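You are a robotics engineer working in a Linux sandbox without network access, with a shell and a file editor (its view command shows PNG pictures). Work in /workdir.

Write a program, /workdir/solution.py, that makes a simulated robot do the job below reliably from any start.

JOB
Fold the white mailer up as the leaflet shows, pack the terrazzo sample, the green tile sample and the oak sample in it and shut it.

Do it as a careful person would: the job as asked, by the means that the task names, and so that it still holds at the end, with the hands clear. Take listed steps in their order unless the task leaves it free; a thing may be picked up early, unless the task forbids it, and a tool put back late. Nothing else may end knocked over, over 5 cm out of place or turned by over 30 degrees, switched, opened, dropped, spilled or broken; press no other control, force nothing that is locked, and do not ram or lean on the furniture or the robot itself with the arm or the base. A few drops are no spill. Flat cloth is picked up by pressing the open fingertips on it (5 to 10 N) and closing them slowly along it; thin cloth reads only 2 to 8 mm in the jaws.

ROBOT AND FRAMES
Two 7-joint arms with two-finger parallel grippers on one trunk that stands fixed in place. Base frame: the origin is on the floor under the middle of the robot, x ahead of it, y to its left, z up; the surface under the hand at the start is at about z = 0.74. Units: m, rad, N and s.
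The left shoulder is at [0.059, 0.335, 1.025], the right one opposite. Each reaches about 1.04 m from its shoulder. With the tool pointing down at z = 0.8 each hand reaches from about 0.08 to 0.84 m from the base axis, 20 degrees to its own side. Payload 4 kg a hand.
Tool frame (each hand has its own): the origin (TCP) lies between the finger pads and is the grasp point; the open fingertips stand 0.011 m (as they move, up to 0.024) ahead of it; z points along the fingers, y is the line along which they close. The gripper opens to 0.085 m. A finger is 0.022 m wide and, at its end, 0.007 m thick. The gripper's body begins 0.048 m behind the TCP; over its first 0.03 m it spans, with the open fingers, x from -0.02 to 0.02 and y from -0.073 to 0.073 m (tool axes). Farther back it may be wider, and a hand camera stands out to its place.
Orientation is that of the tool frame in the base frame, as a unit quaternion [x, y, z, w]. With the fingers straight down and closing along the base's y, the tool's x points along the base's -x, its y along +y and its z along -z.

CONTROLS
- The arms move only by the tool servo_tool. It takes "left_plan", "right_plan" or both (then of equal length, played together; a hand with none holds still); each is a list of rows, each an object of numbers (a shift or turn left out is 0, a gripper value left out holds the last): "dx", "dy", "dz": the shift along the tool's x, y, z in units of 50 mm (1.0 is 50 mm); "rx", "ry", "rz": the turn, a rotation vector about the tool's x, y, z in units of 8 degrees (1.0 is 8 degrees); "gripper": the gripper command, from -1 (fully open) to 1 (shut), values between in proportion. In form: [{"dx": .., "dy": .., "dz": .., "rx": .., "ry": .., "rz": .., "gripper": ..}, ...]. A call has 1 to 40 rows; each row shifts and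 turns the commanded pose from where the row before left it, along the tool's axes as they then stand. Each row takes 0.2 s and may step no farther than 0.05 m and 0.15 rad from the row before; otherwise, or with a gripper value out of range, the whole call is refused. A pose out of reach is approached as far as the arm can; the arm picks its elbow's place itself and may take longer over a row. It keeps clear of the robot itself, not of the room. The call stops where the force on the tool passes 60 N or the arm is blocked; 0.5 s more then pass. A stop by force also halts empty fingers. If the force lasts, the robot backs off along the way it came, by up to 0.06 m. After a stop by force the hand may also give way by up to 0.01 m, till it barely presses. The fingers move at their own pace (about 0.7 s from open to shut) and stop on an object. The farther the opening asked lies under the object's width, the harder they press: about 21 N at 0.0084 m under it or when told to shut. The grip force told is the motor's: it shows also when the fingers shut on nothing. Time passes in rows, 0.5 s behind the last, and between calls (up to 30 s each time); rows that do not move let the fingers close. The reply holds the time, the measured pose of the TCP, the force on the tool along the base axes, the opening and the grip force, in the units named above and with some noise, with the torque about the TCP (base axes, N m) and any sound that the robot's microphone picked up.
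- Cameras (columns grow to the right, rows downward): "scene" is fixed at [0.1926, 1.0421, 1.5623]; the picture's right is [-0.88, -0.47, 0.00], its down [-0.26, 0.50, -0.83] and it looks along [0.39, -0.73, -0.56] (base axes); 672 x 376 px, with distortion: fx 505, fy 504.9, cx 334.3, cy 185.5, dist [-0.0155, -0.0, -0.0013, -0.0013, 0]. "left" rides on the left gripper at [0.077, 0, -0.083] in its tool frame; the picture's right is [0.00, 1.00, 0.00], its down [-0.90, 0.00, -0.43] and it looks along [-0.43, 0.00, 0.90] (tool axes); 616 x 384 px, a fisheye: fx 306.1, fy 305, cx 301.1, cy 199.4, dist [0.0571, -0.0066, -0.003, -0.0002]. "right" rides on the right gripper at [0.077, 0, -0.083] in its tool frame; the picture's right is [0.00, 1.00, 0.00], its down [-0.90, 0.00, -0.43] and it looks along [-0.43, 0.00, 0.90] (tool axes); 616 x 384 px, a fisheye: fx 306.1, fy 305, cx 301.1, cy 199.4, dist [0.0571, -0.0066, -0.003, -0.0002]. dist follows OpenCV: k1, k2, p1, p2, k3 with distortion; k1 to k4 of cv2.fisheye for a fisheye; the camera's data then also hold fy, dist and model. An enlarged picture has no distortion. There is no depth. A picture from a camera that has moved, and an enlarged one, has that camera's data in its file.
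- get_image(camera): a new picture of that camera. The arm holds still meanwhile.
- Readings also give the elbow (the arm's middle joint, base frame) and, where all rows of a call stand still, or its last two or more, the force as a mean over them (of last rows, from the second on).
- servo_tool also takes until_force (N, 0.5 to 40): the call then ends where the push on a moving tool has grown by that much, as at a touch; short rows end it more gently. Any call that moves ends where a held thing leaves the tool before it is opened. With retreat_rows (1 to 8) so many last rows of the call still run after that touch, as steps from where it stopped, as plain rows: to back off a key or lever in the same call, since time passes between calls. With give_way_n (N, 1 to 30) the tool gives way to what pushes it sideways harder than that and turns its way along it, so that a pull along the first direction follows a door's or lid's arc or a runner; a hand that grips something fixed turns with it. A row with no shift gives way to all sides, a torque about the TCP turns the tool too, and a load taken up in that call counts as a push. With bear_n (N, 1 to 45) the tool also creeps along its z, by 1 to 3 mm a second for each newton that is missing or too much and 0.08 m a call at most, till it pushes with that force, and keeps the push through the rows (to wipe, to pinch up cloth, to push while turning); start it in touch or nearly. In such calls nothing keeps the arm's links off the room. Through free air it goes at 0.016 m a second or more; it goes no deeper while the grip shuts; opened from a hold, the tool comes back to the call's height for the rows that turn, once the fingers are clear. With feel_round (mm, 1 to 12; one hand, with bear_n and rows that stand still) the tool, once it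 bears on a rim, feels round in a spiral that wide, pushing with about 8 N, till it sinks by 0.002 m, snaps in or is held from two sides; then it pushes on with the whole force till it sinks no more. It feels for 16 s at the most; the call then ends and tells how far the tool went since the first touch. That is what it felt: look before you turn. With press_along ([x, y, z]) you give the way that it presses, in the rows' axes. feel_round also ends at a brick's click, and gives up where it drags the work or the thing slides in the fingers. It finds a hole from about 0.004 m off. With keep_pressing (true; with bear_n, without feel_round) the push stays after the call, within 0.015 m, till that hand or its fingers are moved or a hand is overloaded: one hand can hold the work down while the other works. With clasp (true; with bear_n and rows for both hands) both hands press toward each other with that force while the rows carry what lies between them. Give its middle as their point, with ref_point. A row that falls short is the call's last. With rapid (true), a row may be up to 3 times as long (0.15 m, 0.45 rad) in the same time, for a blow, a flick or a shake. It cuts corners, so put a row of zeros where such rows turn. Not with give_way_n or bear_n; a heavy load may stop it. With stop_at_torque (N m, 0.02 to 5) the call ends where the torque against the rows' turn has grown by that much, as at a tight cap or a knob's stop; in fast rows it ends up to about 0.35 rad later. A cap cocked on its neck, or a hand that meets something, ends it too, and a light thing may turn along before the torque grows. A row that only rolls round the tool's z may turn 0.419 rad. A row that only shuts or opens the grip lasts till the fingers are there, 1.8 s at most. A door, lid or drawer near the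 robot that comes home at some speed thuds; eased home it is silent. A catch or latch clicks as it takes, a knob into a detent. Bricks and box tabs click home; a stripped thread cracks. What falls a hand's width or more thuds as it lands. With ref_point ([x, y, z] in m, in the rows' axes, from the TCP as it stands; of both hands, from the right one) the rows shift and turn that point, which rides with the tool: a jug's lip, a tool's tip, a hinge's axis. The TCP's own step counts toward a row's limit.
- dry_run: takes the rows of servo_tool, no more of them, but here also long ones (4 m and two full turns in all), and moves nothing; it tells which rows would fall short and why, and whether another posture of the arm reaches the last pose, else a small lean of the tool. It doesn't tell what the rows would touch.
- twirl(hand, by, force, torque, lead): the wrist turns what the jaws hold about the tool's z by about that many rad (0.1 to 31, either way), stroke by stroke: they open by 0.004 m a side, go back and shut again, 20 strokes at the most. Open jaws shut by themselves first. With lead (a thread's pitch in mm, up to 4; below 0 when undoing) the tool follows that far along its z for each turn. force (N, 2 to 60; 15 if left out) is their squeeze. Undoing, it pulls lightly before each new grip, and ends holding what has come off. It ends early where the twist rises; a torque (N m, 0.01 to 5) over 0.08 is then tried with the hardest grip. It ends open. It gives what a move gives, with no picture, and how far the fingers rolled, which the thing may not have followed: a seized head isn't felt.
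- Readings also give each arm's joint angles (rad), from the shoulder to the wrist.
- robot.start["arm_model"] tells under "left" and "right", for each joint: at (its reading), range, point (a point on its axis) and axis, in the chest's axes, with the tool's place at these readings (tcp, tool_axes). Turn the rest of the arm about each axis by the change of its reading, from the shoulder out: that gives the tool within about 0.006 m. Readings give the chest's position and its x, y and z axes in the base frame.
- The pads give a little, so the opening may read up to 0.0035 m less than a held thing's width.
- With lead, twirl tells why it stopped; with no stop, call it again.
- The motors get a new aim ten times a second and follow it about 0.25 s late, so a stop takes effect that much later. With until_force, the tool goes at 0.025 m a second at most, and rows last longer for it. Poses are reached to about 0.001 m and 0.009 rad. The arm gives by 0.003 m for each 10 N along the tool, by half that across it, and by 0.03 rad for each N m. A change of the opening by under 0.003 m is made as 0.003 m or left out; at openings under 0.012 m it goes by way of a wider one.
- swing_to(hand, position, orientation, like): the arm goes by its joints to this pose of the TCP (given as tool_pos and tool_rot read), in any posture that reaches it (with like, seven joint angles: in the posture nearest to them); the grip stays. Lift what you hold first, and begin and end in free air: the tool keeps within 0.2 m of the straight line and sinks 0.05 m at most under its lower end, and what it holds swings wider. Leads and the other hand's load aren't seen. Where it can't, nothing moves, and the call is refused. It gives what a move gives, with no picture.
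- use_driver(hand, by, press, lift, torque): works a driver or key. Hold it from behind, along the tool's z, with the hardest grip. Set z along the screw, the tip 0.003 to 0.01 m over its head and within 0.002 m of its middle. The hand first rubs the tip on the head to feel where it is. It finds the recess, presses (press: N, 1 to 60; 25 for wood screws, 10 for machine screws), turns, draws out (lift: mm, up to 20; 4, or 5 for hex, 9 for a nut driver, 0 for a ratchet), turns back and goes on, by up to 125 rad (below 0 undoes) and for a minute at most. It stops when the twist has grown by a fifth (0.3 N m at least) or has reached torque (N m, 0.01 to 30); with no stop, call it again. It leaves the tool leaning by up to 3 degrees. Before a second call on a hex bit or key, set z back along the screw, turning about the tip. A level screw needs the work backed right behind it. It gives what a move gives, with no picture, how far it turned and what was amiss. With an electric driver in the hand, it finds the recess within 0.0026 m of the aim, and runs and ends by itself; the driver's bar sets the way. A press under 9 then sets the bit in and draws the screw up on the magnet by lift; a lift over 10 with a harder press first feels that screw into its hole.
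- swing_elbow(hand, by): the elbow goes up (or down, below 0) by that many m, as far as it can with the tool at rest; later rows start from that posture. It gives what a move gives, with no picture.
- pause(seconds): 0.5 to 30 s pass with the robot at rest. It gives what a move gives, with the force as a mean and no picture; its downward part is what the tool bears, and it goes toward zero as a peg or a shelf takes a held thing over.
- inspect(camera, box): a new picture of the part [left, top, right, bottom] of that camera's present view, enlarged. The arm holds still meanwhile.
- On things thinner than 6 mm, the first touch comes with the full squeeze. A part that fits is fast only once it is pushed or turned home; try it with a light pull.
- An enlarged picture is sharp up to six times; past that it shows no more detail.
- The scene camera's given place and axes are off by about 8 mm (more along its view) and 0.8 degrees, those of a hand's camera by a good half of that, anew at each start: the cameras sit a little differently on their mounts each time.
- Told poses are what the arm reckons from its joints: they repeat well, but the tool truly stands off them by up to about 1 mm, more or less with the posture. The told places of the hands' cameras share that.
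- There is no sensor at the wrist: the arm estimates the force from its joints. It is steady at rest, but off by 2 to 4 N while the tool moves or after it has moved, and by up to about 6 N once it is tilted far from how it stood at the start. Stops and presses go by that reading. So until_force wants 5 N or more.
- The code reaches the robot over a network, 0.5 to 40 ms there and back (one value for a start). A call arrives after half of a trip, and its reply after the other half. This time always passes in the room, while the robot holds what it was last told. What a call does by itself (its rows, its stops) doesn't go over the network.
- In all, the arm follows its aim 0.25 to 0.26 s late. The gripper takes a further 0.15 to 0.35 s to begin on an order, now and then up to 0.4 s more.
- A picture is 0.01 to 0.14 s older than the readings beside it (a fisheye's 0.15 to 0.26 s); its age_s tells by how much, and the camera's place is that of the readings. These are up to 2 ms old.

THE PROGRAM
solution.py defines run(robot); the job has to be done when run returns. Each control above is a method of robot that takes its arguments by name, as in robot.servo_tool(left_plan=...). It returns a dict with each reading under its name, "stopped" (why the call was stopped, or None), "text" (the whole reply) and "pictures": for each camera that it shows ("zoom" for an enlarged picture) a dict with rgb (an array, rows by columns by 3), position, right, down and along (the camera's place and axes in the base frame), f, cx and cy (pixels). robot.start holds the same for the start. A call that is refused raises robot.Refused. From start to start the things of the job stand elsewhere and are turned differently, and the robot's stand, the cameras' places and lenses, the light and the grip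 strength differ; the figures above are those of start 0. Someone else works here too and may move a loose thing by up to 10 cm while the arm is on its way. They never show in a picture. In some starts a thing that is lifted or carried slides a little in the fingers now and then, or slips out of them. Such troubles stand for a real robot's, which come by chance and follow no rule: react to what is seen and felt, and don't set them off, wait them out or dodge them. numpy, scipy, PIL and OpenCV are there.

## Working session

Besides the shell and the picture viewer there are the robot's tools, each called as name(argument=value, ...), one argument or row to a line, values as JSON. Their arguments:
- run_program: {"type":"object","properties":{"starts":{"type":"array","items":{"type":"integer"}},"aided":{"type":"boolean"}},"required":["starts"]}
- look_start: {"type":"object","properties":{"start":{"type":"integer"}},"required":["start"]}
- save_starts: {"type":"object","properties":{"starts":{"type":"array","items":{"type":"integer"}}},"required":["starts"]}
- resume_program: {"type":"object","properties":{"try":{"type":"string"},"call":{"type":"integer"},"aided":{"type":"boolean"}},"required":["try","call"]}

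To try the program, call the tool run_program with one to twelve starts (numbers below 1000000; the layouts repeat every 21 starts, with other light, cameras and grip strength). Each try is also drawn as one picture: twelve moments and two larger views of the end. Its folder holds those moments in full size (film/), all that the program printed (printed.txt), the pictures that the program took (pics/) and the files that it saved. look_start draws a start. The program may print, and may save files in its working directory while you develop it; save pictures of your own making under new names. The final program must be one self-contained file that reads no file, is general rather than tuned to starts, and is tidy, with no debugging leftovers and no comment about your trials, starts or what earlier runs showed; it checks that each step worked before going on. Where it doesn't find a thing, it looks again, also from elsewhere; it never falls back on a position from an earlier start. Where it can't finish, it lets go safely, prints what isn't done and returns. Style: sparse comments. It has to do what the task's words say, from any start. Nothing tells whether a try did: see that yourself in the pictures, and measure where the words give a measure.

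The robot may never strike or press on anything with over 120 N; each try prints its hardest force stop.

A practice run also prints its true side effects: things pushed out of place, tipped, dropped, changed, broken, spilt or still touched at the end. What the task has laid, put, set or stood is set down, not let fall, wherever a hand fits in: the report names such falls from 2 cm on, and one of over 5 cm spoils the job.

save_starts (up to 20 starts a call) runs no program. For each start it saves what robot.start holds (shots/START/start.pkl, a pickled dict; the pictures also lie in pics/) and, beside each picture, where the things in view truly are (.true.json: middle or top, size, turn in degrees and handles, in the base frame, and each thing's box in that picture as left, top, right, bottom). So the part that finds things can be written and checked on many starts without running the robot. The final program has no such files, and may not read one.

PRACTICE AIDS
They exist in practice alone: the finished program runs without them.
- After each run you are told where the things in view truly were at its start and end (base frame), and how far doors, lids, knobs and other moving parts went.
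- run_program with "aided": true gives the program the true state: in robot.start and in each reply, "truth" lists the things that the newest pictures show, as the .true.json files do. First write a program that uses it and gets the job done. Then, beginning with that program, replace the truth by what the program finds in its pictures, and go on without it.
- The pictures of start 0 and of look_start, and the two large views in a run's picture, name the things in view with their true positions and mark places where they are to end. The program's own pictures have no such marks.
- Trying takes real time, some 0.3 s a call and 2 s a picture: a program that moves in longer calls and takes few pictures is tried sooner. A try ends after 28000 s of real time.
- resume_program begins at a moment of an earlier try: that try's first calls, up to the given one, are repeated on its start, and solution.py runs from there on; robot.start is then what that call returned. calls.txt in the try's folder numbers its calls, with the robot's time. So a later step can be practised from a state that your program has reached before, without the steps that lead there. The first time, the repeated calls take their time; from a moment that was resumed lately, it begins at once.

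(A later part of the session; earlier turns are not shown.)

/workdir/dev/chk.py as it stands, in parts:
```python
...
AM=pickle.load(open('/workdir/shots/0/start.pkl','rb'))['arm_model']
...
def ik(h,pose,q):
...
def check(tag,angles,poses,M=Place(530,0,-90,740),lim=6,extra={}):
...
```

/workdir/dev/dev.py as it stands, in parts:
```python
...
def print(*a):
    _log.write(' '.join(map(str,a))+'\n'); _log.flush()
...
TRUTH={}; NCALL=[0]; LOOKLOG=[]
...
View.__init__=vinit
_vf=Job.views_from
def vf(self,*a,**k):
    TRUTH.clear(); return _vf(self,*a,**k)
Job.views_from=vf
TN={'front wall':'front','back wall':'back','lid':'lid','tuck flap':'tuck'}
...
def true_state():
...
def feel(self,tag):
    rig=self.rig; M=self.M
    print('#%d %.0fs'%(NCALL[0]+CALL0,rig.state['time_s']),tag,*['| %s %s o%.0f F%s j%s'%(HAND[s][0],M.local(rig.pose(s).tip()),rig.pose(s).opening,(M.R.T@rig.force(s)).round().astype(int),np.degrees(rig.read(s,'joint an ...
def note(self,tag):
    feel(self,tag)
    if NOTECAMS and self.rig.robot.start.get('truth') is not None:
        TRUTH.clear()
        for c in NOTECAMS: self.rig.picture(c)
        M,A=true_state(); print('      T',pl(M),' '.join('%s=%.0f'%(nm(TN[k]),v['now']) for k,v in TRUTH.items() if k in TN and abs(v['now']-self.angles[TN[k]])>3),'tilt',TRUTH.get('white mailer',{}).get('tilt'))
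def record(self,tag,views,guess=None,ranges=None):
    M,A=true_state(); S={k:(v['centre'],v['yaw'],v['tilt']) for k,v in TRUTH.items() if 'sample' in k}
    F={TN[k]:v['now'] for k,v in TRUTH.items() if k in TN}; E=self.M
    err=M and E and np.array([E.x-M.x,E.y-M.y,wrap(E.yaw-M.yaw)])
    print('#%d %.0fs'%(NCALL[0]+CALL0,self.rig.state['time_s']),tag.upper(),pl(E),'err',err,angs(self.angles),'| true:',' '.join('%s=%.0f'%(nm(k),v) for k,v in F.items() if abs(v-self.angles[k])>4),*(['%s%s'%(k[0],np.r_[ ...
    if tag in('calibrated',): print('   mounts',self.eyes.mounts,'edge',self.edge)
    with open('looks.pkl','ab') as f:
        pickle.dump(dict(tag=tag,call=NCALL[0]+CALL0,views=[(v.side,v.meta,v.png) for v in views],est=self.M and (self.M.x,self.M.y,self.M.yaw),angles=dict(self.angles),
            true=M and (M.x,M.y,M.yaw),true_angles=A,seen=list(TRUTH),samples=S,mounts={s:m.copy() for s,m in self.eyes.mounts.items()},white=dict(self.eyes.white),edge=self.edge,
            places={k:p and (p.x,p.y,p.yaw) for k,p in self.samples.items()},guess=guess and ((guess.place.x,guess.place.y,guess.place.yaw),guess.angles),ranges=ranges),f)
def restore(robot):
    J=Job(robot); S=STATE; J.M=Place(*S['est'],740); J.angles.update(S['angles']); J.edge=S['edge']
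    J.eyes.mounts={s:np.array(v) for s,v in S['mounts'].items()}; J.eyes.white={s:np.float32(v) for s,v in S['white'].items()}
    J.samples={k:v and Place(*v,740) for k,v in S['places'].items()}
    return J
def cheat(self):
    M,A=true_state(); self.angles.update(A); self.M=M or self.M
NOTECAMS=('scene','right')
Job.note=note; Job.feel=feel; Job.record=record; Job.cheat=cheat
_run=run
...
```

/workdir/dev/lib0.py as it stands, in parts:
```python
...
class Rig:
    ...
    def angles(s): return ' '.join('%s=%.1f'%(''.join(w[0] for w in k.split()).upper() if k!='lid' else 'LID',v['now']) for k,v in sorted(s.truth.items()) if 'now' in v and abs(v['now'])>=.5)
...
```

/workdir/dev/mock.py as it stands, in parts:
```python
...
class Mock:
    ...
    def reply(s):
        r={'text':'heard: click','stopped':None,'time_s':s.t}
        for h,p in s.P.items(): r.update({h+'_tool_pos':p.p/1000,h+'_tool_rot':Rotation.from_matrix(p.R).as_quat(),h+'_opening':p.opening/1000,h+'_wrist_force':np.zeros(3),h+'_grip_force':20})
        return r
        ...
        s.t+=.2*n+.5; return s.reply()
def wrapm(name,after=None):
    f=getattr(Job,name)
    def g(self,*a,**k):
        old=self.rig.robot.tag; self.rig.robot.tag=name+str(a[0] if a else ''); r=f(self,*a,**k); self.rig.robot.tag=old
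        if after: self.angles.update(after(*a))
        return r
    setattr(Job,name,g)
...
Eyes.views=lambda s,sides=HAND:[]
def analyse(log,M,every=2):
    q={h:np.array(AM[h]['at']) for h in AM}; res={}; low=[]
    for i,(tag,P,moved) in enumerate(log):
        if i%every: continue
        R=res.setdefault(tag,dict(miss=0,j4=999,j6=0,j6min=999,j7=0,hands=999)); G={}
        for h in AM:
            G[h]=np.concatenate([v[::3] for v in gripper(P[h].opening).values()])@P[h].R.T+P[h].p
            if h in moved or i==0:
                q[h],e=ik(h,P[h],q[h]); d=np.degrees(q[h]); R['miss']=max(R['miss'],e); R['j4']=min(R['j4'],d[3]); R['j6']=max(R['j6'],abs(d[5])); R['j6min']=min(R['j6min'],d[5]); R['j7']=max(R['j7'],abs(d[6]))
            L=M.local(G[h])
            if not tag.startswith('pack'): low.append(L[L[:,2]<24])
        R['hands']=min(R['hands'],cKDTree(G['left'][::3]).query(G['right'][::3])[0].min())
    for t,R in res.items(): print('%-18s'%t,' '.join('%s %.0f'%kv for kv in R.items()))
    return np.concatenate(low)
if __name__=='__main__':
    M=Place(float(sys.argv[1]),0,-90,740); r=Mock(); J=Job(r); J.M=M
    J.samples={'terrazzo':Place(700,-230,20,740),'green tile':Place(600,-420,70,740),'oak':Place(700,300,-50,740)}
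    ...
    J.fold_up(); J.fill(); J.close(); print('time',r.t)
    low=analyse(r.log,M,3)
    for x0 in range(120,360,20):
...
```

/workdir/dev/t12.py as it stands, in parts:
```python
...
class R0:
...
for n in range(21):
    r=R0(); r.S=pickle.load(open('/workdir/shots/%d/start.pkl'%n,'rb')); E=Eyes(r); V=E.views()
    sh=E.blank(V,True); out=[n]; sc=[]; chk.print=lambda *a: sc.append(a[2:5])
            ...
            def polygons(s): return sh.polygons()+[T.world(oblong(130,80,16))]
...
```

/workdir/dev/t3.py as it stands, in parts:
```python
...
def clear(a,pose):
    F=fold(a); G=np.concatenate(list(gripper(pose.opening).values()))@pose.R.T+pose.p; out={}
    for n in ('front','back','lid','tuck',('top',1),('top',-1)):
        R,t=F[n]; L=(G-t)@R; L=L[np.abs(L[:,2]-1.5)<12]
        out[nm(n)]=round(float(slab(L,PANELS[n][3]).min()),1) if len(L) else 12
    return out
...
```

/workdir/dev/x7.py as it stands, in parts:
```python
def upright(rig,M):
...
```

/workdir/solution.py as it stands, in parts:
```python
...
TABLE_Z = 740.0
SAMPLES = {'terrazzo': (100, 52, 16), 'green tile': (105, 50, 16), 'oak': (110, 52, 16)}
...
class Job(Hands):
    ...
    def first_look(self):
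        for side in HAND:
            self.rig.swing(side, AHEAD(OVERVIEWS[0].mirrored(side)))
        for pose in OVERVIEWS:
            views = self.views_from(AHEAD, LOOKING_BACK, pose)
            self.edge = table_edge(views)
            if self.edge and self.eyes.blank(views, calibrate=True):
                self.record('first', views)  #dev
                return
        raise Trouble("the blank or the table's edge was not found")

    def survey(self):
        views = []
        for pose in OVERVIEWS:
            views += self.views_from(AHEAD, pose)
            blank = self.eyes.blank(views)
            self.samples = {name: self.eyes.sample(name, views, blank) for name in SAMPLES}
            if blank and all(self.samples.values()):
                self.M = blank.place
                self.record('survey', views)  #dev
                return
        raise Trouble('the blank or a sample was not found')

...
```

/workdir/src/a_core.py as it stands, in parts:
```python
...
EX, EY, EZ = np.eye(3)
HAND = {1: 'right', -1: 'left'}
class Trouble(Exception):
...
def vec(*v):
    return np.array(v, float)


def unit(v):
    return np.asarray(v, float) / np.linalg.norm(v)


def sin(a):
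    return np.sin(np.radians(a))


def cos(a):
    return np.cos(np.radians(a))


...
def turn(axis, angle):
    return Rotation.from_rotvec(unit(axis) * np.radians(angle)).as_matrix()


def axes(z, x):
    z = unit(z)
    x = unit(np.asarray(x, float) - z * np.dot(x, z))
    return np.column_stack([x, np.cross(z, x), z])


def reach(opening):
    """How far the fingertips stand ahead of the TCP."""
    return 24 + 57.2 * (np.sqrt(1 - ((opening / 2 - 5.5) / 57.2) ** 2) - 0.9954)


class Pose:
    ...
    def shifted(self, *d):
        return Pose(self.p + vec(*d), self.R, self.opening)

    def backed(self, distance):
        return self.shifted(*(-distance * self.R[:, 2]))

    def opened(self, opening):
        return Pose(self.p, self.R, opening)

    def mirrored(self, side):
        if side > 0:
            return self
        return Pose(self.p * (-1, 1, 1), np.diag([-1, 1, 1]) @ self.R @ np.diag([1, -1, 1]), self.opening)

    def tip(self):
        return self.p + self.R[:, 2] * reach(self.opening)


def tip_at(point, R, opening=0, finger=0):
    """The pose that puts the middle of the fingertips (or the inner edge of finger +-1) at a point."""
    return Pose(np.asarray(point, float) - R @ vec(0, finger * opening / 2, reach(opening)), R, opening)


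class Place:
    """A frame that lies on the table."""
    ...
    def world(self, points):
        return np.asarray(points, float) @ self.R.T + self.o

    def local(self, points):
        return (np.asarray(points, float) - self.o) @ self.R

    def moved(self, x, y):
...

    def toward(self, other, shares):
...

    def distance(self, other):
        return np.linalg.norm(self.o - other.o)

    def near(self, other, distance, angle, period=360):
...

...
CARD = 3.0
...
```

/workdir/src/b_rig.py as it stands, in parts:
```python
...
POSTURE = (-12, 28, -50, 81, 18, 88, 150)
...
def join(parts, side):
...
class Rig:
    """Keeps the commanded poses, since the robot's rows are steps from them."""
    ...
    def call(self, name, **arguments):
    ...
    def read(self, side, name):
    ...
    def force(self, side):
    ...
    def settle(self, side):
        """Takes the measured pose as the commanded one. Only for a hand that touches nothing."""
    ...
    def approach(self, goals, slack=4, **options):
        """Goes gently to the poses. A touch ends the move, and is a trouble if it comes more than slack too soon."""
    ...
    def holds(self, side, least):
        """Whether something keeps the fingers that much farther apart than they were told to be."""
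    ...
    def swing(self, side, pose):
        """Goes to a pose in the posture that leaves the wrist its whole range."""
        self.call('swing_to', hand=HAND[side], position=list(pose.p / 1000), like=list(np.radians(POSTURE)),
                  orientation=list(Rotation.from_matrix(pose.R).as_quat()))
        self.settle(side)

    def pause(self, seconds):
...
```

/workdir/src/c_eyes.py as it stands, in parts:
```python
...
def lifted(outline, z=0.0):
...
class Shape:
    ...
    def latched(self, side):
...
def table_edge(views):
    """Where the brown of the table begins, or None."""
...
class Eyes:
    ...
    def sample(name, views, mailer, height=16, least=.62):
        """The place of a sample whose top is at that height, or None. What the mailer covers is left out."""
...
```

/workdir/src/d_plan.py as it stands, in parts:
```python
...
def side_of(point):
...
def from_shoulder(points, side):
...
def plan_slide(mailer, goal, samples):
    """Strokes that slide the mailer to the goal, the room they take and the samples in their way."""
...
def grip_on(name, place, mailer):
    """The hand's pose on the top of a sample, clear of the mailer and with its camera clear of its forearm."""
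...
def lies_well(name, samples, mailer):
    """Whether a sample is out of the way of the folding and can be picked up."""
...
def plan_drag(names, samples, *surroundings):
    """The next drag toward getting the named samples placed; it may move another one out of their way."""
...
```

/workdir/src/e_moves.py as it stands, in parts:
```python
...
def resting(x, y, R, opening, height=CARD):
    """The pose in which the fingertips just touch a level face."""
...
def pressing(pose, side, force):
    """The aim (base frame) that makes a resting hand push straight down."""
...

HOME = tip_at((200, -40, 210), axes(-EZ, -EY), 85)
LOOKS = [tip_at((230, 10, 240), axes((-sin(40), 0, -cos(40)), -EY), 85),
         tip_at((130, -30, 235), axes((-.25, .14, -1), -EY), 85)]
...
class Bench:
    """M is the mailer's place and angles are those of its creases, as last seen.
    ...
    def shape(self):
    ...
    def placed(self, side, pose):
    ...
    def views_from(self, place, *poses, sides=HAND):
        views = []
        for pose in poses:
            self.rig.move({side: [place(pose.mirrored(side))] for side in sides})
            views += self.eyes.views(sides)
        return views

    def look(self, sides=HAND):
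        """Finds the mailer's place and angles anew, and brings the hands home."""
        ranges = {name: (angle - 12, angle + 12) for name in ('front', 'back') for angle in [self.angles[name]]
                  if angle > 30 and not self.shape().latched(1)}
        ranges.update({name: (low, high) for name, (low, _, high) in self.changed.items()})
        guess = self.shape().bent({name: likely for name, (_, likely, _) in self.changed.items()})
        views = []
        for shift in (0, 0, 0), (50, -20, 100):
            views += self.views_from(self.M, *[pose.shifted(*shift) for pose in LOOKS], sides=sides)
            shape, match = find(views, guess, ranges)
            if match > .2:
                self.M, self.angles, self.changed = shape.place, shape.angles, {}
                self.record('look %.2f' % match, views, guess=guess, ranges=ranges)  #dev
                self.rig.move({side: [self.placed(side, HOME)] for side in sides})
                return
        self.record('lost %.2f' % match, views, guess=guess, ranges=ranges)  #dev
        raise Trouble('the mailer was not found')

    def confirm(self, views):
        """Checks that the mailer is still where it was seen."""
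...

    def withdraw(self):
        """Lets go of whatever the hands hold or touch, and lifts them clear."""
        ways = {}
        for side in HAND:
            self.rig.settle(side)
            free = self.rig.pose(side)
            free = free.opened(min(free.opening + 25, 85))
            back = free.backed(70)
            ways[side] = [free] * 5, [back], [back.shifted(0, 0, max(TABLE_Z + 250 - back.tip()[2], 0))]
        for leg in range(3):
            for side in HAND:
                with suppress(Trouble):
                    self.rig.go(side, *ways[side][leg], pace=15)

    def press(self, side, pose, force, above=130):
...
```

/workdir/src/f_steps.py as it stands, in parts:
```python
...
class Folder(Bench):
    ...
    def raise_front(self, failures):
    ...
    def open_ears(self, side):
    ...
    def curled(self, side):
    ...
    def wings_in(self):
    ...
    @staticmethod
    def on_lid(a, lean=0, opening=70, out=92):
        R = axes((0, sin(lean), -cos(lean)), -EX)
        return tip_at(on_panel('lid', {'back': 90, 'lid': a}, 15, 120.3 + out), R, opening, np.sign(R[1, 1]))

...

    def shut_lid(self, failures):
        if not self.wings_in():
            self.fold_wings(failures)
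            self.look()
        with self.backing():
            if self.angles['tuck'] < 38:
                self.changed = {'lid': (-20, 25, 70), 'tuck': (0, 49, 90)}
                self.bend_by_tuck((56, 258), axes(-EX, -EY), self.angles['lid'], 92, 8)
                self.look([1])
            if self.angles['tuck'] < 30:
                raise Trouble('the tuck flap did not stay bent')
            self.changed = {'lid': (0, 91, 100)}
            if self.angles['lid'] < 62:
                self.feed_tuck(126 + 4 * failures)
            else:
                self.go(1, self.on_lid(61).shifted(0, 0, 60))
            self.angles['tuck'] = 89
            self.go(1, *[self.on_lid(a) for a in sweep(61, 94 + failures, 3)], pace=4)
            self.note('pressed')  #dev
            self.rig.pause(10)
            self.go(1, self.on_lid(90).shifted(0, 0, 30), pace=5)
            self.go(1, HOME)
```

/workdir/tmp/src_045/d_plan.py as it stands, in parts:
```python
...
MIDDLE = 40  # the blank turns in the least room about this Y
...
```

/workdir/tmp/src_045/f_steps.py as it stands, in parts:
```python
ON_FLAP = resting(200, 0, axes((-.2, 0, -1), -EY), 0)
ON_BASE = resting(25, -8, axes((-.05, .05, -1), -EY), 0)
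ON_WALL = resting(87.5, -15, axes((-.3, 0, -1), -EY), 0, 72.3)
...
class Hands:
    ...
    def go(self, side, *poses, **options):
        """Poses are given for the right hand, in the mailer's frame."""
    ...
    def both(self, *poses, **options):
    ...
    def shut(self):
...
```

```bash
cd /workdir && python3 - <<'P'
def sub(f,a,b,n=1):
    s=open(f).read(); assert s.count(a)>=1,(f,a); open(f,'w').write(s.replace(a,b,n))
sub('src/f_steps.py','def on_lid(a, lean=0, opening=70, out=92):','def on_lid(a, lean=0, opening=70):')
sub('src/f_steps.py',"15, 120.3 + out), R, opening","15, 176), R, opening")
P
cat > src/g_job.py <<'P'


# ---------------------------------------------------------------- the job

AHEAD = Place(0, 0, -90, TABLE_Z)
LOOKING_BACK = tip_at((200, 600, 320), axes(-EZ, EY), 85)
OVERVIEWS = [tip_at((210, 490, 440), axes((0, .14, -1), -EY), 85),
             tip_at((340, 560, 380), axes((.1, .35, -1), -EY), 85),
             tip_at((150, 450, 380), axes((-.1, -.1, -1), -EY), 85)]


class Job(Folder):
    """goal is the mailer's place for the work. samples holds the places of those that are not packed yet."""

    def __init__(self, robot):
        super().__init__(robot)
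        self.edge, self.goal, self.samples, self.stack = None, None, dict.fromkeys(SAMPLES), CARD

    def flat(self):
        return self.angles['front'] < 15

    def in_place(self):
        return self.M.near(self.goal, *((10, 3) if self.flat() else (45, 12)))

    def first_look(self):
        """The mailer is to lie square to the table's edge, with its front wall over it."""
        for side in HAND:
            with suppress(self.rig.robot.Refused):
                self.rig.swing(side, AHEAD(OVERVIEWS[0].mirrored(side)))
        for pose in OVERVIEWS:
            views = self.views_from(AHEAD, LOOKING_BACK, pose)
            self.edge = table_edge(views)
            if self.edge and self.eyes.blank(views, calibrate=True):
                self.goal = Place(np.clip(480, self.edge + 62, self.edge + 85), 0, -90, TABLE_Z)
                self.record('first', views)  #dev
                return
        self.record('lost', views)  #dev
        raise Trouble("the blank or the table's edge was not found")

    def survey(self):
        views = []
        for pose in OVERVIEWS:
            views += self.views_from(AHEAD, pose)
            mailer = self.eyes.blank(views) if self.flat() else self.shape()
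            seen = mailer and {name: self.eyes.sample(name, views, mailer) for name in self.samples}
            if mailer and all(seen.values()):
                self.M, self.samples = mailer.place, seen
                self.record('survey', views)  #dev
                return
        self.record('lost', views)  #dev
        raise Trouble('the blank or a sample was not found')

    def calibrate(self):
        close_by = tip_at((140, 90, 190), axes(-EZ, EY), 85), LOOKS[1].shifted(0, 0, -40), LOOKS[0]
        views = self.views_from(self.M, *close_by)
        blank = self.eyes.blank(views, calibrate=True)
        self.M = blank.place if blank else self.M
        self.record('calibrated', views)  #dev
        return blank and self.in_place()

    def drag(self, ways, check):
        """Presses the fingertips on a thing and takes it along, if they do find it there."""
        def over(pose, up):
            return pose.backed(up * .7).shifted(0, 0, up * .3)

        self.rig.move({side: [over(way[0], 220), over(way[0], 100)] for side, way in ways.items()})
        idle = {side: self.rig.force(side)[2] for side in ways}
        self.rig.approach({side: over(way[0], 6) for side, way in ways.items()})
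        self.rig.move({side: [pressing(way[0], side, 14)] for side, way in ways.items()}, pace=4)
        self.feel('pressed')  #dev
        if any(self.rig.force(side)[2] < idle[side] + 4 for side in ways):
            raise Trouble('the fingertips felt nothing')
        check()
        self.rig.move({side: [pressing(pose, side, 14) for pose in way] for side, way in ways.items()}, pace=12)
        self.feel('dragged')  #dev
        self.rig.move({side: [way[-1].shifted(0, 0, 5), over(way[-1], 220)] for side, way in ways.items()})

    def along(self, points, height, side):
        """Fingertip poses on a level face; the hand leans where it would not reach upright."""
        far = max(from_shoulder(points, side), key=np.linalg.norm)
        lean = np.degrees(np.arcsin(np.clip((np.linalg.norm(far) - 660) / 325, 0, .62)))
        R = axes(lifted(unit(far)) * sin(lean) - EZ * cos(lean), EX if self.flat() else -side * EY)
        return [resting(*point[:2], R, 0, TABLE_Z + height) for point in points]

    def slide(self, stroke):
        if self.flat():
            across = turn(EZ, -90 - stroke[0].toward(stroke[-1], .5).yaw) @ (100 * EX)
            ways = {side: self.along([place.world(MIDDLE * EY + side * across) for place in stroke], CARD, side)
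                    for side in HAND}
        else:
            ways = {side: [place(hold.mirrored(side)) for place in stroke] for side in HAND for hold in
                    [ON_WALL if self.shape().latched(side) else ON_BASE if self.curled(side) else ON_FLAP]}
        self.drag(ways, lambda: self.confirm(self.eyes.views()))
        self.M = stroke[-1]

    def next_move(self):
        """The next slide or drag toward a good layout, or None."""
        mailer = self.shape()
        if self.in_place():
            swept, names = [], [name for name in self.samples if not lies_well(name, self.samples, mailer)]
            if not names:
                return None
        else:
            strokes, swept, names = plan_slide(mailer, self.goal, self.samples)
            if not names:
                return lambda: self.slide(strokes[0])
        name, goal = plan_drag(names, self.samples, self.goal if swept else self.M, mailer.polygons(), swept, self.edge)
        start, side = self.samples[name].o, side_of(self.samples[name].o)
        print('drag', name, start, goal.o)  #dev
        return lambda: self.drag({side: self.along([start, goal.o], SAMPLES[name][2], side)}, lambda: None)

    def arrange(self):
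        """Brings the mailer to its place, and the samples out of the way but within reach."""
        for _ in range(20):
            self.survey()
            move = self.next_move()
            if move:
                self.attempt(move)
                if not self.flat():
                    self.look()
            elif not self.flat() or self.calibrate():
                self.both(HOME)
                return
        raise Trouble('the mailer and the samples could not be laid out')

    def attempt(self, action):
        try:
            action()
        except Trouble as trouble:
            print(f'Backing off: {trouble}.')
            self.withdraw()

    def achieve(self, action, done, tries=4):
        """Repeats an action, which is told how often it has failed, till it is seen to have worked."""
        for failures in range(tries):
            if (failures or not self.in_place()) and self.angles['lid'] < 10:
                self.arrange()
            self.attempt(lambda: action(failures))
            self.look()
            if done():
                return
            print('NOT DONE', failures)  #dev
        raise Trouble(f'{tries} tries did not work')

    @contextmanager
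    def carrying(self, side, *way_back):
        """After a trouble, takes the sample back if the hand still has it."""
        try:
            yield
        except Trouble:
            if self.rig.holds(side, 3):
                self.rig.go(side, *way_back, pace=15, carrying=True)
            raise

    def take(self, name, side):
        place, width, mailer = self.samples[name], SAMPLES[name][1], self.shape()
        grip = grip_on(name, place, mailer).opened(85)
        self.rig.go(side, grip.shifted(0, 0, 240), grip.shifted(0, 0, 80))
        views = self.eyes.views([side])
        seen = self.eyes.sample(name, views, mailer) or place
        self.record('hover', views)  #dev
        if not seen.near(place, 15, 15, 180):
            raise Trouble(f'the {name} sample has moved')
        grip = grip_on(name, seen, mailer).opened(width + 26)
        self.rig.go(side, grip.shifted(0, 0, 30), pace=15)
        self.rig.approach({side: grip}, slack=2)
        grip = grip.opened(width - 9)
        self.rig.go(side, *[grip] * 6)
        print('grip', self.rig.pose(side).opening, self.rig.read(side, 'grip_force'))  #dev
        if not self.rig.holds(side, 3) or self.rig.holds(side, 15):
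            raise Trouble(f'the fingers missed the {name} sample')
        return grip

    def put_in(self, name, side):
        """Carries a sample round the lid, low over the table, and sets it on the stack."""
        grip, width = self.take(name, side), SAMPLES[name][1]

        def at(x, z, opening=width - 9):
            return self.placed(side, tip_at((x, -4, z), axes(-EZ, -EX), width).opened(opening))

        outward = side * max(300 - side * self.M.local(grip.p)[0], 0) * self.M.R @ EX
        way = [grip, grip.shifted(0, 0, 30), grip.shifted(*outward).shifted(0, 0, 30), at(300, 36)]
        with self.carrying(side, *way[2::-1]):
            self.rig.go(side, *way, pace=20, carrying=True)
            views = self.eyes.views()
            held = self.eyes.sample(name, [view for view in views if view.side == side], self.shape(), 46, .4)
            off = side * self.M.local(held.o)[0] - 300 if held and held.distance(self.M.moved(300 * side, 0)) < 50 else 0
            print('held', held and (self.M.local(held.o), held.yaw - self.M.yaw), self.rig.pose(side).opening)  #dev
            self.confirm([view for view in views if view.side != side])
            way, low = [at(300, 36), at(240, 100), at(-off, 100)], max(25, self.stack + 7)
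            with self.carrying(side, *way[::-1]):
                self.rig.go(side, *way, pace=20, carrying=True)
                self.rig.approach({side: at(-off, low)}, slack=10, carrying=True)
        self.note('down')  #dev
        self.rig.go(side, *[self.rig.aim[side].opened(width + 7)] * 4)
        self.rig.go(side, at(-off, low + 25, width + 7), at(-off, 125, width + 7), pace=10)
        self.go(side, HOME)

    def stack_grew(self):
        """Feels for the top of what lies in the box."""
        probe, before = resting(0, -4, axes(-EZ, -EY), 0), self.stack
        self.go(1, probe.shifted(0, 0, 130), probe.shifted(0, 0, 80))
        self.rig.approach({1: self.M(probe.shifted(0, 0, before - CARD))}, slack=80)
        self.stack = max(self.M.local(self.rig.pose(1).tip())[2], before)
        self.feel('stack %.1f' % self.stack)  #dev
        self.go(1, probe.shifted(0, 0, 130), HOME)
        return self.stack > before + 8

    def pack(self, name):
        self.arrange()
        self.achieve(lambda _: self.put_in(name, side_of(self.samples[name].o)), self.stack_grew, tries=6)
        del self.samples[name]

    def steps(self):
        """What is to be done, in the leaflet's order."""
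        def step(action, done, *sides):
            return lambda: self.achieve(lambda failures: action(*sides, failures), lambda: done(*sides))

        yield 'find the blank', self.first_look
        yield 'make room', self.arrange
        yield 'raise the front wall', step(self.raise_front, lambda: self.angles['front'] > 70)
        yield 'raise the back wall', step(self.raise_back, lambda: self.angles['back'] > 68)
        for side, hand in HAND.items():
            yield f'fold the {hand} ears in', step(self.fold_ears, lambda side: not self.open_ears(side), side)
        for side, hand in HAND.items():
            yield f'raise the {hand} wall', step(self.raise_side, lambda side: self.angles['outer', side] > 28, side)
            yield f'latch the {hand} wall', step(self.latch_side, lambda side: self.shape().latched(side), side)
        yield 'lay the lid back', step(self.lay_lid_back, lambda: self.angles['lid'] < -12)
        for name in SAMPLES:
            yield f'pack the {name} sample', lambda name=name: self.pack(name)
        yield 'fold the wings in', step(self.fold_wings, self.wings_in)
        yield 'shut the lid', step(self.shut_lid, lambda: self.angles['lid'] > 83)


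def run(robot):
    job = Job(robot)
    steps = list(job.steps())
    for index, (_, step) in enumerate(steps):
        print('==', _)  #dev
        try:
            step()
        except (Trouble, robot.Refused) as trouble:
            print(f'Stopped: {trouble}. Not done:', ', '.join(task for task, _ in steps[index:]))
            with suppress(robot.Refused):
                job.withdraw()
            return
    print('The mailer is folded, packed and shut.')
P
python3 - <<'P'
def sub(f,a,b,n=1):
    s=open(f).read(); assert s.count(a)>=1,(f,a); open(f,'w').write(s.replace(a,b,n))
import os; os.chdir('/workdir')
sub('dev/dev.py',"_vf=Job.views_from\ndef vf(self,*a,**k):\n    TRUTH.clear(); return _vf(self,*a,**k)\nJob.views_from=vf",
"_vs=Eyes.views; LASTV=[0]\ndef vs(self,*a,**k):\n    if LASTV[0]<0 or NCALL[0]-LASTV[0]>2: TRUTH.clear()\n    r=_vs(self,*a,**k); LASTV[0]=NCALL[0]; return r\nEyes.views=vs")
sub('dev/dev.py',"    with open('looks.pkl','ab') as f:","    LASTV[0]=-1\n    with open('looks.pkl','ab') as f:")
sub('dev/dev.py',"edge=self.edge,\n","edge=self.edge,stack=self.stack,\n")
sub('dev/dev.py',"def cheat(self):\n    M,A=true_state(); self.angles.update(A); self.M=M or self.M\n","""def carry_on(robot,first):
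    J=restore(robot); J.look(); S=list(J.steps()); Job.steps=lambda s:S[[n for n,_ in S].index(first):]
    globals()['Job']=lambda r:J; _run(robot)
""")
sub('dev/dev.py',"; Job.cheat=cheat","")
sub('dev/dev.py',"    return J\n","    J.goal=Place(np.clip(480,J.edge+62,J.edge+85),0,-90,740); J.stack=S.get('stack',3)\n    return J\n")
sub('dev/b',"'white','places')}","'white','places','stack') if k in r}")
P
cat dev/t12.py dev/v4.py dev/t18.py | head -90
```

```text
from chk import *
import chk, json
from t7 import L
class R0:
    def pause(s,t): pass
    def picture(s,c): return s.S['pictures'][c]
for n in range(21):
    r=R0(); r.S=pickle.load(open('/workdir/shots/%d/start.pkl'%n,'rb')); E=Eyes(r); V=E.views()
    sh=E.blank(V,True); out=[n]; sc=[]; chk.print=lambda *a: sc.append(a[2:5])
    for k in SAMPLES:
        p=E.sample(k,V,sh); v=L[n].get(k+' sample'); s1=sc[-1][0]
        T=Place(v['centre'][0]*1000,v['centre'][1]*1000,v['yaw'],740)
        class Sh:
            def polygons(s): return sh.polygons()+[T.world(oblong(130,80,16))]
        E.sample(k,V,Sh())
        out.append('%s %.2f/%.2f'%(k[0],s1,sc[-1][0])+(str(np.round([p.x-T.x,p.y-T.y,wrap(p.yaw-v['yaw'],180)]).astype(int)) if p else '-'))
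    print(*out)
from chk import *
import json,time
from t7 import L
PO=json.load(open('/workdir/tmp/poses.json'))
class R0:
    def pause(s,t): pass
    def picture(s,c): return s.S['pictures'][c]
for n in range(21):
    r=R0(); r.S=pickle.load(open('/workdir/shots/%d/start.pkl'%n,'rb')); E=Eyes(r); V=E.views(); t=time.time()
    sh=E.blank(V,True); T=PO[str(n)]; P=sh.place; _,m=fit(V,sh,{},(2,))
    out=[n,np.round([P.x-T[0]*1000,P.y-T[1]*1000,wrap(P.yaw-np.degrees(T[2]))],1),'m%.2f'%m,E.mounts[1],E.mounts[-1],table_edge(V),'%.1fs'%(time.time()-t)]
    import chk; sc=[]; chk.print=lambda *a: sc.append(a[2])
    for k in SAMPLES:
        p=E.sample(k,V,sh); v=L[n].get(k+' sample')
        out.append('%s%.2f'%(k[0],sc[-1])+(str(np.round([p.x-v['centre'][0]*1000,p.y-v['centre'][1]*1000,wrap(p.yaw-v['yaw'],180)]).astype(int)) if p else '-'))
    print(*out)
# re-run the recorded looks offline
from rec import *
import chk
if len(sys.argv)>2: exec(sys.argv[2],chk.__dict__)
ims=[]
for r in recs(sys.argv[1]):
    if not r.get('guess'): continue
    V=views(r); g=Shape(Place(*r['guess'][0],740),dict(r['guess'][1])); rg=dict(r['ranges'])
    for s in HAND:
        if g.latched(s):
            g=g.bent({**{(p,s):a for p,a in LATCHED.items()},'front':89,'back':89}); rg.pop('front',0); rg.pop('back',0)
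    t=time.time(); sh,m=follow(V,g,rg); t=time.time()-t; P=sh.place; F=fresh(r)
    bad=max(fit(V,Shape(Place(P.x+dx,P.y+dy,P.yaw+da,740),sh.angles),{},(3,2))[1] for dx,dy,da in ((14,0,0),(0,14,0),(-14,0,0),(0,-14,0),(0,0,8)))
    print(r['call'],'%.1fs m%.2f/%.2f'%(t,m,bad),np.array([P.x,P.y,P.yaw])-r['true'],'f%.0f b%.0f'%(sh.angles['front'],sh.angles['back']),angs({k:sh.angles[k] for k in rg if k not in('front','back')}),'| err',angs({k:sh.angles[k]-F[k] for k in F}))
```

```bash
cd /workdir && python3 - <<'P'
def sub(f,a,b,n=1):
    s=open(f).read(); assert s.count(a)>=1,(f,a); open(f,'w').write(s.replace(a,b,n))
sub('src/f_steps.py','''    def shut_lid(self, failures):
        if not self.wings_in():''','''    def shut_lid(self, failures):
        if failures:
            self.changed = {'tuck': (0, 60, 110), **{('wing', side): (0, 84, 110) for side in HAND}}
            self.look()
        if not self.wings_in():''')
s=open('dev/mock.py').read()
a=s.index('def wrapm'); b=s.index('def analyse')
s=s[:a]+'''def look(self,sides=HAND):
    self.views_from(self.M,*LOOKS,sides=sides); self.angles.update({k:v[1] for k,v in self.changed.items()}); self.changed={}
    self.rig.move({s:[self.placed(s,HOME)] for s in sides})
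Bench.look=look; Bench.confirm=lambda *a:None
Rig.holds=lambda s,side,least: least<10
Rig.force=lambda s,side: vec(0,0,14*(s.aim[side].tip()[2]<812))
Job.note=Job.feel=Job.record=lambda *a,**k:None
Job.stack_grew0=Job.stack_grew
def sg(self):
    self.stack_grew0(); self.stack+=16; return True
Job.stack_grew=sg
Job.survey=lambda s: s.views_from(AHEAD,OVERVIEWS[0]); Job.calibrate=lambda s:True
Eyes.views=lambda s,sides=HAND:[]
'''+s[b:]
a=s.index("    M=Place(float"); b=s.index("    low=analyse")
s=s[:a]+'''    M=Place(float(sys.argv[1]),0,-90,740); r=Mock(); J=Job(r); J.M=J.goal=M; J.edge=M.x-70
    J.samples={'terrazzo':Place(730,-300,20,740),'green tile':Place(600,-420,70,740),'oak':Place(700,300,-50,740)}
    Eyes.sample=staticmethod(lambda n,*a:J.samples[n])
    J.views_from(AHEAD,LOOKING_BACK,*OVERVIEWS,OVERVIEWS[0]); J.both(HOME)
    for n,f in list(J.steps())[1:]:
        r.tag=n; f()
        if 'wall' in n: r.tag='slide after '+n; J.slide([M,M])
    print('time',r.t)
'''+s[b:]
s=s.replace("'%-18s'%t","'%-36s'%t")
open('dev/mock.py','w').write(s)
P
cd dev && time python3 mock.py 500; python3 t12.py
```

```text
grip 43.0 20.0
held (array([300., 230.,   0.]), 110.0) 43.0
grip 41.0 20.0
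held (array([420., 100.,   0.]), 160.0) 41.0
grip 43.0 20.0
held (array([-300.,  200.,    0.]), 40.0) 43.0
time 811.0000000000006
                                     miss 0 j4 53 j6 97 j6min 68 j7 164 hands 166
make room                            miss 0 j4 70 j6 92 j6min 64 j7 152 hands 255
raise the front wall                 miss 691 j4 58 j6 117 j6min -117 j7 175 hands 27
slide after raise the front wall     miss 669 j4 55 j6 117 j6min -117 j7 175 hands 313
raise the back wall                  miss 705 j4 41 j6 117 j6min -117 j7 175 hands 36
slide after raise the back wall      miss 704 j4 51 j6 117 j6min -117 j7 175 hands 312
fold the right ears in               miss 749 j4 58 j6 117 j6min -117 j7 175 hands 144
fold the left ears in                miss 705 j4 58 j6 117 j6min -117 j7 175 hands 209
raise the right wall                 miss 705 j4 58 j6 117 j6min -117 j7 175 hands 32
slide after raise the right wall     miss 584 j4 63 j6 117 j6min -117 j7 175 hands 123
latch the right wall                 miss 604 j4 56 j6 117 j6min -117 j7 175 hands 144
slide after latch the right wall     miss 0 j4 88 j6 70 j6min 30 j7 160 hands 224
raise the left wall                  miss 0 j4 86 j6 68 j6min 27 j7 165 hands 20
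slide after raise the left wall      miss 0 j4 84 j6 71 j6min 36 j7 149 hands 48
latch the left wall                  miss 0 j4 88 j6 66 j6min 1 j7 165 hands 32
slide after latch the left wall      miss 0 j4 85 j6 71 j6min 35 j7 155 hands 108
lay the lid back                     miss 0 j4 48 j6 82 j6min 35 j7 165 hands 123
pack the terrazzo sample             miss 0 j4 23 j6 103 j6min 50 j7 165 hands 45
pack the green tile sample           miss 0 j4 68 j6 92 j6min 49 j7 165 hands 41
pack the oak sample                  miss 0 j4 33 j6 97 j6min 45 j7 165 hands 43
fold the wings in                    miss 0 j4 47 j6 95 j6min 34 j7 165 hands 32
shut the lid                         miss 0 j4 31 j6 102 j6min 40 j7 165 hands 27
120 Y -101..216 zmin 7
140 Y -101..101 zmin 8
160 Y -104..104 zmin 4
180 Y -104..104 zmin -19
200 Y -98..98 zmin -20
220 Y -98..98 zmin -1
240 Y -36..-9 zmin -1
227.9506331027039
0 t 0.91/0.38[ 1 -2 -2] g 0.93/0.28[ 3  1 -2] o 0.87/0.29[1 1 3]
1 t 0.87/0.52[-2 -5 -4] g 0.91/0.28[-2 -2 -2] o 0.92/0.28[-2  0  0]
2 t 0.89/0.52[-1  2 -4] g 0.92/0.38[1 1 0] o 0.93/0.38[-1  5 -2]
3 t 0.89/0.50[-5  0  0] g 0.92/0.38[-5  1  0] o 0.92/0.38[-4  3  0]
4 t 0.92/0.51[-5  3  0] g 0.88/0.38[-4  3  2] o 0.94/0.38[-4  4  1]
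5 t 0.86/0.51[-3  1  0] g 0.93/0.31[-1  1 -2] o 0.92/0.31[ 0  1 -2]
6 t 0.91/0.55[ 0 -3 -1] g 0.91/0.27[ 1 -5  0] o 0.84/0.26[ 2 -2 -2]
7 t 0.89/0.49[-1  1  2] g 0.94/0.28[ 0  0 -2] o 0.91/0.28[ 0 -1 -2]
8 t 0.92/0.52[-8 -2  0] g 0.94/0.37[-6 -3  1] o 0.87/0.37[-9  0  2]
9 t 0.75/0.51[-1  3  1] g 0.93/0.38[-1  4  0] o 0.91/0.41[3 7 3]
10 t 0.91/0.54[ 2 -2 -4] g 0.92/0.36[ 1 -4  1] o 0.91/0.34[-3 -1 -2]
11 t 0.92/0.52[ 2  0 -2] g 0.92/0.36[ 0 -2  2] o 0.76/0.38[2 1 1]
12 t 0.91/0.51[ 4 -2  0] g 0.50/0.29- o 0.93/0.29[4 2 0]
13 t 0.92/0.53[ 2 -1 -1] g 0.92/0.30[-2 -4 -2] o 0.92/0.31[ 0 -2  1]
14 t 0.93/0.54[-2 -2  0] g 0.94/0.30[-1  3  0] o 0.93/0.31[-3  3 -2]
15 t 0.93/0.58[-3 -4  0] g 0.91/0.29[ 1 -1 -4] o 0.91/0.29[ 4  0 -4]
16 t 0.92/0.53[ 2 -9 -1] g 0.91/0.33[-2 -7  0] o 0.94/0.34[ 4 -7 -2]
17 t 0.88/0.45[ 0  1 -2] g 0.31/0.31- o 0.94/0.31[1 3 0]
18 t 0.92/0.53[-8 -2  0] g 0.93/0.26[-6  0  0] o 0.91/0.26[-3  0 -2]
19 t 0.88/0.52[ 0  4 -2] g 0.95/0.28[-1  3 -2] o 0.91/0.29[-3  2  0]
20 t 0.91/0.55[ -2 -11   1] g 0.92/0.26[-2 -7  0] o 0.95/0.26[ 1 -7  0]
real	0m22.224s
user	0m22.135s
sys	0m0.126s
```

```bash
cd /workdir/dev && sed -i 's/q\[h\],e=ik(h,P\[h\],q\[h\]); d=np.degrees(q\[h\]);/q[h],e=ik(h,P[h],q[h]); d=np.degrees(q[h]); e>5 and R["miss"]<5 and print(tag,i,h,M.local(P[h].tip()),np.degrees(split(P[h].R,1 if h=="right" else -1)),d);/' mock.py && python3 mock.py 500 | head -14
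```

```text
grip 43.0 20.0
held (array([300., 230.,   0.]), 110.0) 43.0
grip 41.0 20.0
held (array([420., 100.,   0.]), 160.0) 41.0
grip 43.0 20.0
held (array([-300.,  200.,    0.]), 40.0) 43.0
time 811.0000000000006
raise the front wall 213 right [ 84.1 -54.  155.5] [ 14.1 -19.9   0.   70.6] [ -14.1   78.3 -112.1  121.5  -88.1  -95.5  175. ]
slide after raise the front wall 267 right [215.1 -20.  208.7] [ 5.7  0.  -0.  -0. ] [  -3.7   83.1 -136.3   54.6 -100.  -117.   175. ]
raise the back wall 345 right [222.    6.  225.4] [10.8  0.3 -0.  15.6] [ -10.1   86.  -140.5   64.5  -98.6 -117.   175. ]
slide after raise the back wall 639 right [230.2  -0.  221. ] [11.3  0.  -0.  -0. ] [  -7.6   82.9 -139.6   50.7  -98.1 -117.   175. ]
fold the right ears in 711 right [222.  -15.  192.8] [18.1  0.  -0.  -0. ] [  -8.9   90.3 -148.1   62.9  -99.2 -117.   175. ]
fold the left ears in 828 right [200.  -0. 134.] [11.3  0.  -0.  -0. ] [ -11.8   96.  -136.3   81.9  -94.6 -117.   175. ]
raise the right wall 1014 right [206.2 -34.  145.7] [ 1.6  0.  -0.  -0. ] [  -4.7   91.7 -132.5   75.2  -99.9 -117.   175. ]
```

```bash
cd /workdir && grep -n " front \| 108 \| back " runs/041_start8/log.txt | cut -c1-200; cat > tmp/m2.py <<'P'
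import sys; sys.path.insert(0,'dev')
from mock import *
for x in (473,497):
    M=Place(x,0,-90,740); r=Mock(); J=Job(r); J.M=J.goal=M; J.both(HOME); n0=len(r.log); J.raise_front(0)
    q=np.array(AM['right']['at'])
    for i,(t,P,m) in enumerate(r.log):
        if 'right' in m:
            q,e=ik('right',P['right'],q)
            if i%6==0 and i>n0: print(i,M.local(P['right'].tip()),np.degrees(q).round(),round(e))
P
python3 tmp/m2.py
```

```text
48:#88 167s front | r [54.1 12.6 44.6] o42 F[  2 -10  14] j[36 -7 33] | l [-21.3  32.9   2.7] o0 F[-1 -2 26] j[  3  36 -33]
51:#109 218s 108 | r [ 93.7 -31.8 152.8] o86 F[ 3 -1  6] j[ -13   64 -123] | l [-20.2 -22.2   4.4] o0 F[-3 -4 35] j[63 46 84]
53:#118 236s back | r [ 92.9 -71.9  65.7] o86 F[-2  5  8] j[-24  44 -89] | l [-201.     0.8    2.7] o0 F[-5 -5 46] j[ 53  39 120]
60 [145.9 -63.6 161.2] [ -9.  19. -44. 117.  20.  40. 102.] 0
66 [ 65.  -99.3 106.9] [  8.  24. -44. 136.  95.  21. -34.] 0
72 [  51.6 -105.3   73. ] [ 11.  35. -49. 140. 118.  36. -66.] 0
78 [  51.6 -105.3   43. ] [ 12.  43. -49. 141. 125.  43. -72.] 0
84 [  51.6 -105.3   13. ] [ 13.  51. -47. 142. 131.  50. -76.] 0
90 [ 51.6 -93.3  -2. ] [ 12.  54. -46. 141. 134.  51. -75.] 0
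96 [ 51.6 -89.9  20.3] [ 10.  49. -48. 140. 129.  46. -72.] 0
102 [ 51.6 -79.4  45.7] [  8.  43. -48. 138. 124.  39. -66.] 0
108 [ 53.3 -59.7  60.4] [  6.  39. -47. 135. 120.  33. -59.] 0
114 [ 55.  -22.2  65.5] [  3.  39. -44. 130. 116.  27. -50.] 0
120 [55.  12.1 43.7] [  2.  44. -42. 125. 118.  27. -47.] 0
126 [ 55.  -20.2  65.1] [  2.  40. -46. 129. 115.  29. -49.] 0
132 [ 55.  -51.7 116.1] [  2.  28. -47. 131.  96.  22. -37.] 0
138 [122.7 -49.3 173.4] [-20.  27. -64. 118.  41.  40.  65.] 0
144 [200. -40. 210.] [-22.  29. -60. 102.  27.  66. 134.] 0
60 [132.4 -69.5 152. ] [ -5.  20. -41. 117.  22.  35.  93.] 0
66 [  51.6 -105.3   98. ] [  7.  29. -47. 136. 108.  27. -53.] 0
72 [  51.6 -105.3   68. ] [  7.  37. -48. 137. 118.  35. -62.] 0
78 [  51.6 -105.3   38. ] [  8.  45. -48. 138. 125.  42. -67.] 0
84 [  51.6 -105.3    8. ] [  9.  52. -48. 139. 131.  48. -71.] 0
90 [ 51.6 -93.1   1.8] [  8.  53. -47. 137. 132.  47. -69.] 0
96 [ 51.6 -88.4  23.7] [  7.  48. -48. 137. 127.  42. -66.] 0
102 [ 51.6 -76.6  48.8] [  5.  43. -48. 134. 121.  36. -59.] 0
108 [ 55.  -56.1  62. ] [  3.  40. -46. 131. 117.  30. -53.] 0
114 [ 55.  -15.5  63.7] [  1.  40. -43. 125. 111.  25. -43.] 0
120 [55.  15.9 37.9] [  0.  46. -42. 121. 115.  26. -41.] 0
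126 [ 55.  -30.   66.6] [  0.  40. -47. 127. 111.  28. -44.] 0
132 [ 55.  -52.4 133.4] [ -2.  27. -49. 127.  83.  22. -21.] 0
138 [135.6 -47.7 179.5] [-20.  30. -63. 111.  38.  46.  79.] 0
```

```bash
cd /workdir && python3 - <<'P'
def sub(f,a,b,n=1):
    s=open(f).read(); assert s.count(a)>=1,(f,a); open(f,'w').write(s.replace(a,b,n))
sub('src/b_rig.py','''        self.call('swing_to', hand=HAND[side], position=list(pose.p / 1000), like=list(np.radians(POSTURE)),
                  orientation=list(Rotation.from_matrix(pose.R).as_quat()))
        self.settle(side)
''','''        with suppress(self.robot.Refused):
            self.call('swing_to', hand=HAND[side], position=list(pose.p / 1000), like=list(np.radians(POSTURE)),
                      orientation=list(Rotation.from_matrix(pose.R).as_quat()))
        self.settle(side)

    def wrist_flipped(self, side):
        return self.read(side, 'joint angles')[5] < 0
''')
s=open('src/g_job.py').read()
a=s.index('AHEAD = '); b=s.index('\n\nclass Job')
consts=s[a:b]; s=s[:a].rstrip('\n')+'\n'+s[b:]
s=s.replace('''        for side in HAND:
            with suppress(self.rig.robot.Refused):
                self.rig.swing(side, AHEAD(OVERVIEWS[0].mirrored(side)))
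''','''        for side in HAND:
            self.rig.swing(side, AHEAD(OVERVIEWS[0].mirrored(side)))
''')
open('src/g_job.py','w').write(s)
sub('src/e_moves.py','HOME = tip_at',consts+'HOME = tip_at')
sub('src/e_moves.py','''            self.rig.move({side: [place(pose.mirrored(side))] for side in sides})
            views +=''','''            with suppress(Trouble):
                self.rig.move({side: [place(pose.mirrored(side))] for side in sides})
            views +=''')
sub('src/e_moves.py','''        """Finds the mailer's place and angles anew, and brings the hands home."""
''','''        """Finds the mailer's place and angles anew, and brings the hands home."""
        self.withdraw(list(filter(self.rig.wrist_flipped, sides)))
''')
sub('src/e_moves.py','''                self.rig.move({side: [self.placed(side, HOME)] for side in sides})
''','''                with suppress(Trouble):
                    self.rig.move({side: [self.placed(side, HOME)] for side in sides})
''')
sub('src/e_moves.py','''    def withdraw(self):''','''    def withdraw(self, sides=HAND):''')
sub('src/e_moves.py','''        for side in HAND:
            self.rig.settle(side)
            free''','''        for side in sides:
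            self.rig.settle(side)
            free''')
sub('src/e_moves.py','TABLE_Z + 250 - back','TABLE_Z + 340 - back')
sub('src/e_moves.py','''            for side in HAND:
                with suppress(Trouble):
                    self.rig.go(side, *ways[side][leg], pace=15)
''','''            for side in sides:
                with suppress(Trouble):
                    self.rig.go(side, *ways[side][leg], pace=15)
        for side in sides:
            self.rig.swing(side, AHEAD(OVERVIEWS[0].mirrored(side)))
''')
sub('dev/mock.py',"low=analyse(r.log,M,3)","low=analyse(r.log,M,2)")
P
cd dev && python3 mock.py 473 | tail -33; cd ..; dev/b x0.py 0; wc -l solution.py
```

```text
raise the right wall 1014 right [206.2 -34.  145.7] [ 1.6  0.  -0.  -0. ] [  -1.4   92.5 -136.5   75.6 -103.6 -117.   175. ]
slide after raise the right wall 1146 right [133.1 -30.3 207.4] [ 1.1 -1.1  0.   0. ] [   7.2   83.1 -134.4   65.  -102.2 -117.   175. ]
latch the right wall 1220 right [ 32.  -34.2 194.9] [ 2.1 -6.3  0.   0.1] [  11.6   82.9 -126.4   81.9  -94.8 -117.   175. ]
                                     miss 0 j4 52 j6 97 j6min 67 j7 165 hands 202
make room                            miss 0 j4 64 j6 97 j6min 66 j7 153 hands 258
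raise the front wall                 miss 685 j4 59 j6 117 j6min -117 j7 175 hands 27
slide after raise the front wall     miss 695 j4 51 j6 117 j6min -117 j7 175 hands 312
raise the back wall                  miss 703 j4 51 j6 117 j6min -117 j7 175 hands 35
slide after raise the back wall      miss 695 j4 51 j6 117 j6min -117 j7 175 hands 313
fold the right ears in               miss 730 j4 57 j6 117 j6min -117 j7 175 hands 144
fold the left ears in                miss 685 j4 59 j6 117 j6min -117 j7 175 hands 180
raise the right wall                 miss 685 j4 59 j6 117 j6min -117 j7 175 hands 21
slide after raise the right wall     miss 564 j4 65 j6 117 j6min -117 j7 175 hands 124
latch the right wall                 miss 592 j4 64 j6 117 j6min -117 j7 175 hands 144
slide after latch the right wall     miss 0 j4 89 j6 69 j6min 26 j7 162 hands 224
raise the left wall                  miss 0 j4 91 j6 64 j6min 23 j7 165 hands 20
slide after raise the left wall      miss 0 j4 84 j6 69 j6min 33 j7 149 hands 48
latch the left wall                  miss 0 j4 91 j6 63 j6min 18 j7 165 hands 32
slide after latch the left wall      miss 0 j4 89 j6 69 j6min 31 j7 156 hands 106
lay the lid back                     miss 0 j4 57 j6 78 j6min 31 j7 165 hands 123
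pack the terrazzo sample             miss 0 j4 11 j6 108 j6min 48 j7 165 hands 41
pack the green tile sample           miss 0 j4 65 j6 92 j6min 45 j7 165 hands 40
pack the oak sample                  miss 0 j4 40 j6 93 j6min 42 j7 165 hands 43
fold the wings in                    miss 0 j4 56 j6 91 j6min 33 j7 165 hands 32
shut the lid                         miss 0 j4 43 j6 97 j6min 37 j7 165 hands 26
120 Y -101..216 zmin 7
140 Y -101..101 zmin 6
160 Y -104..104 zmin 4
180 Y -104..104 zmin -19
200 Y -98..98 zmin -20
220 Y -98..98 zmin -1
240 Y -36..-9 zmin -1
228.5610234818656
1557 solution.py
```

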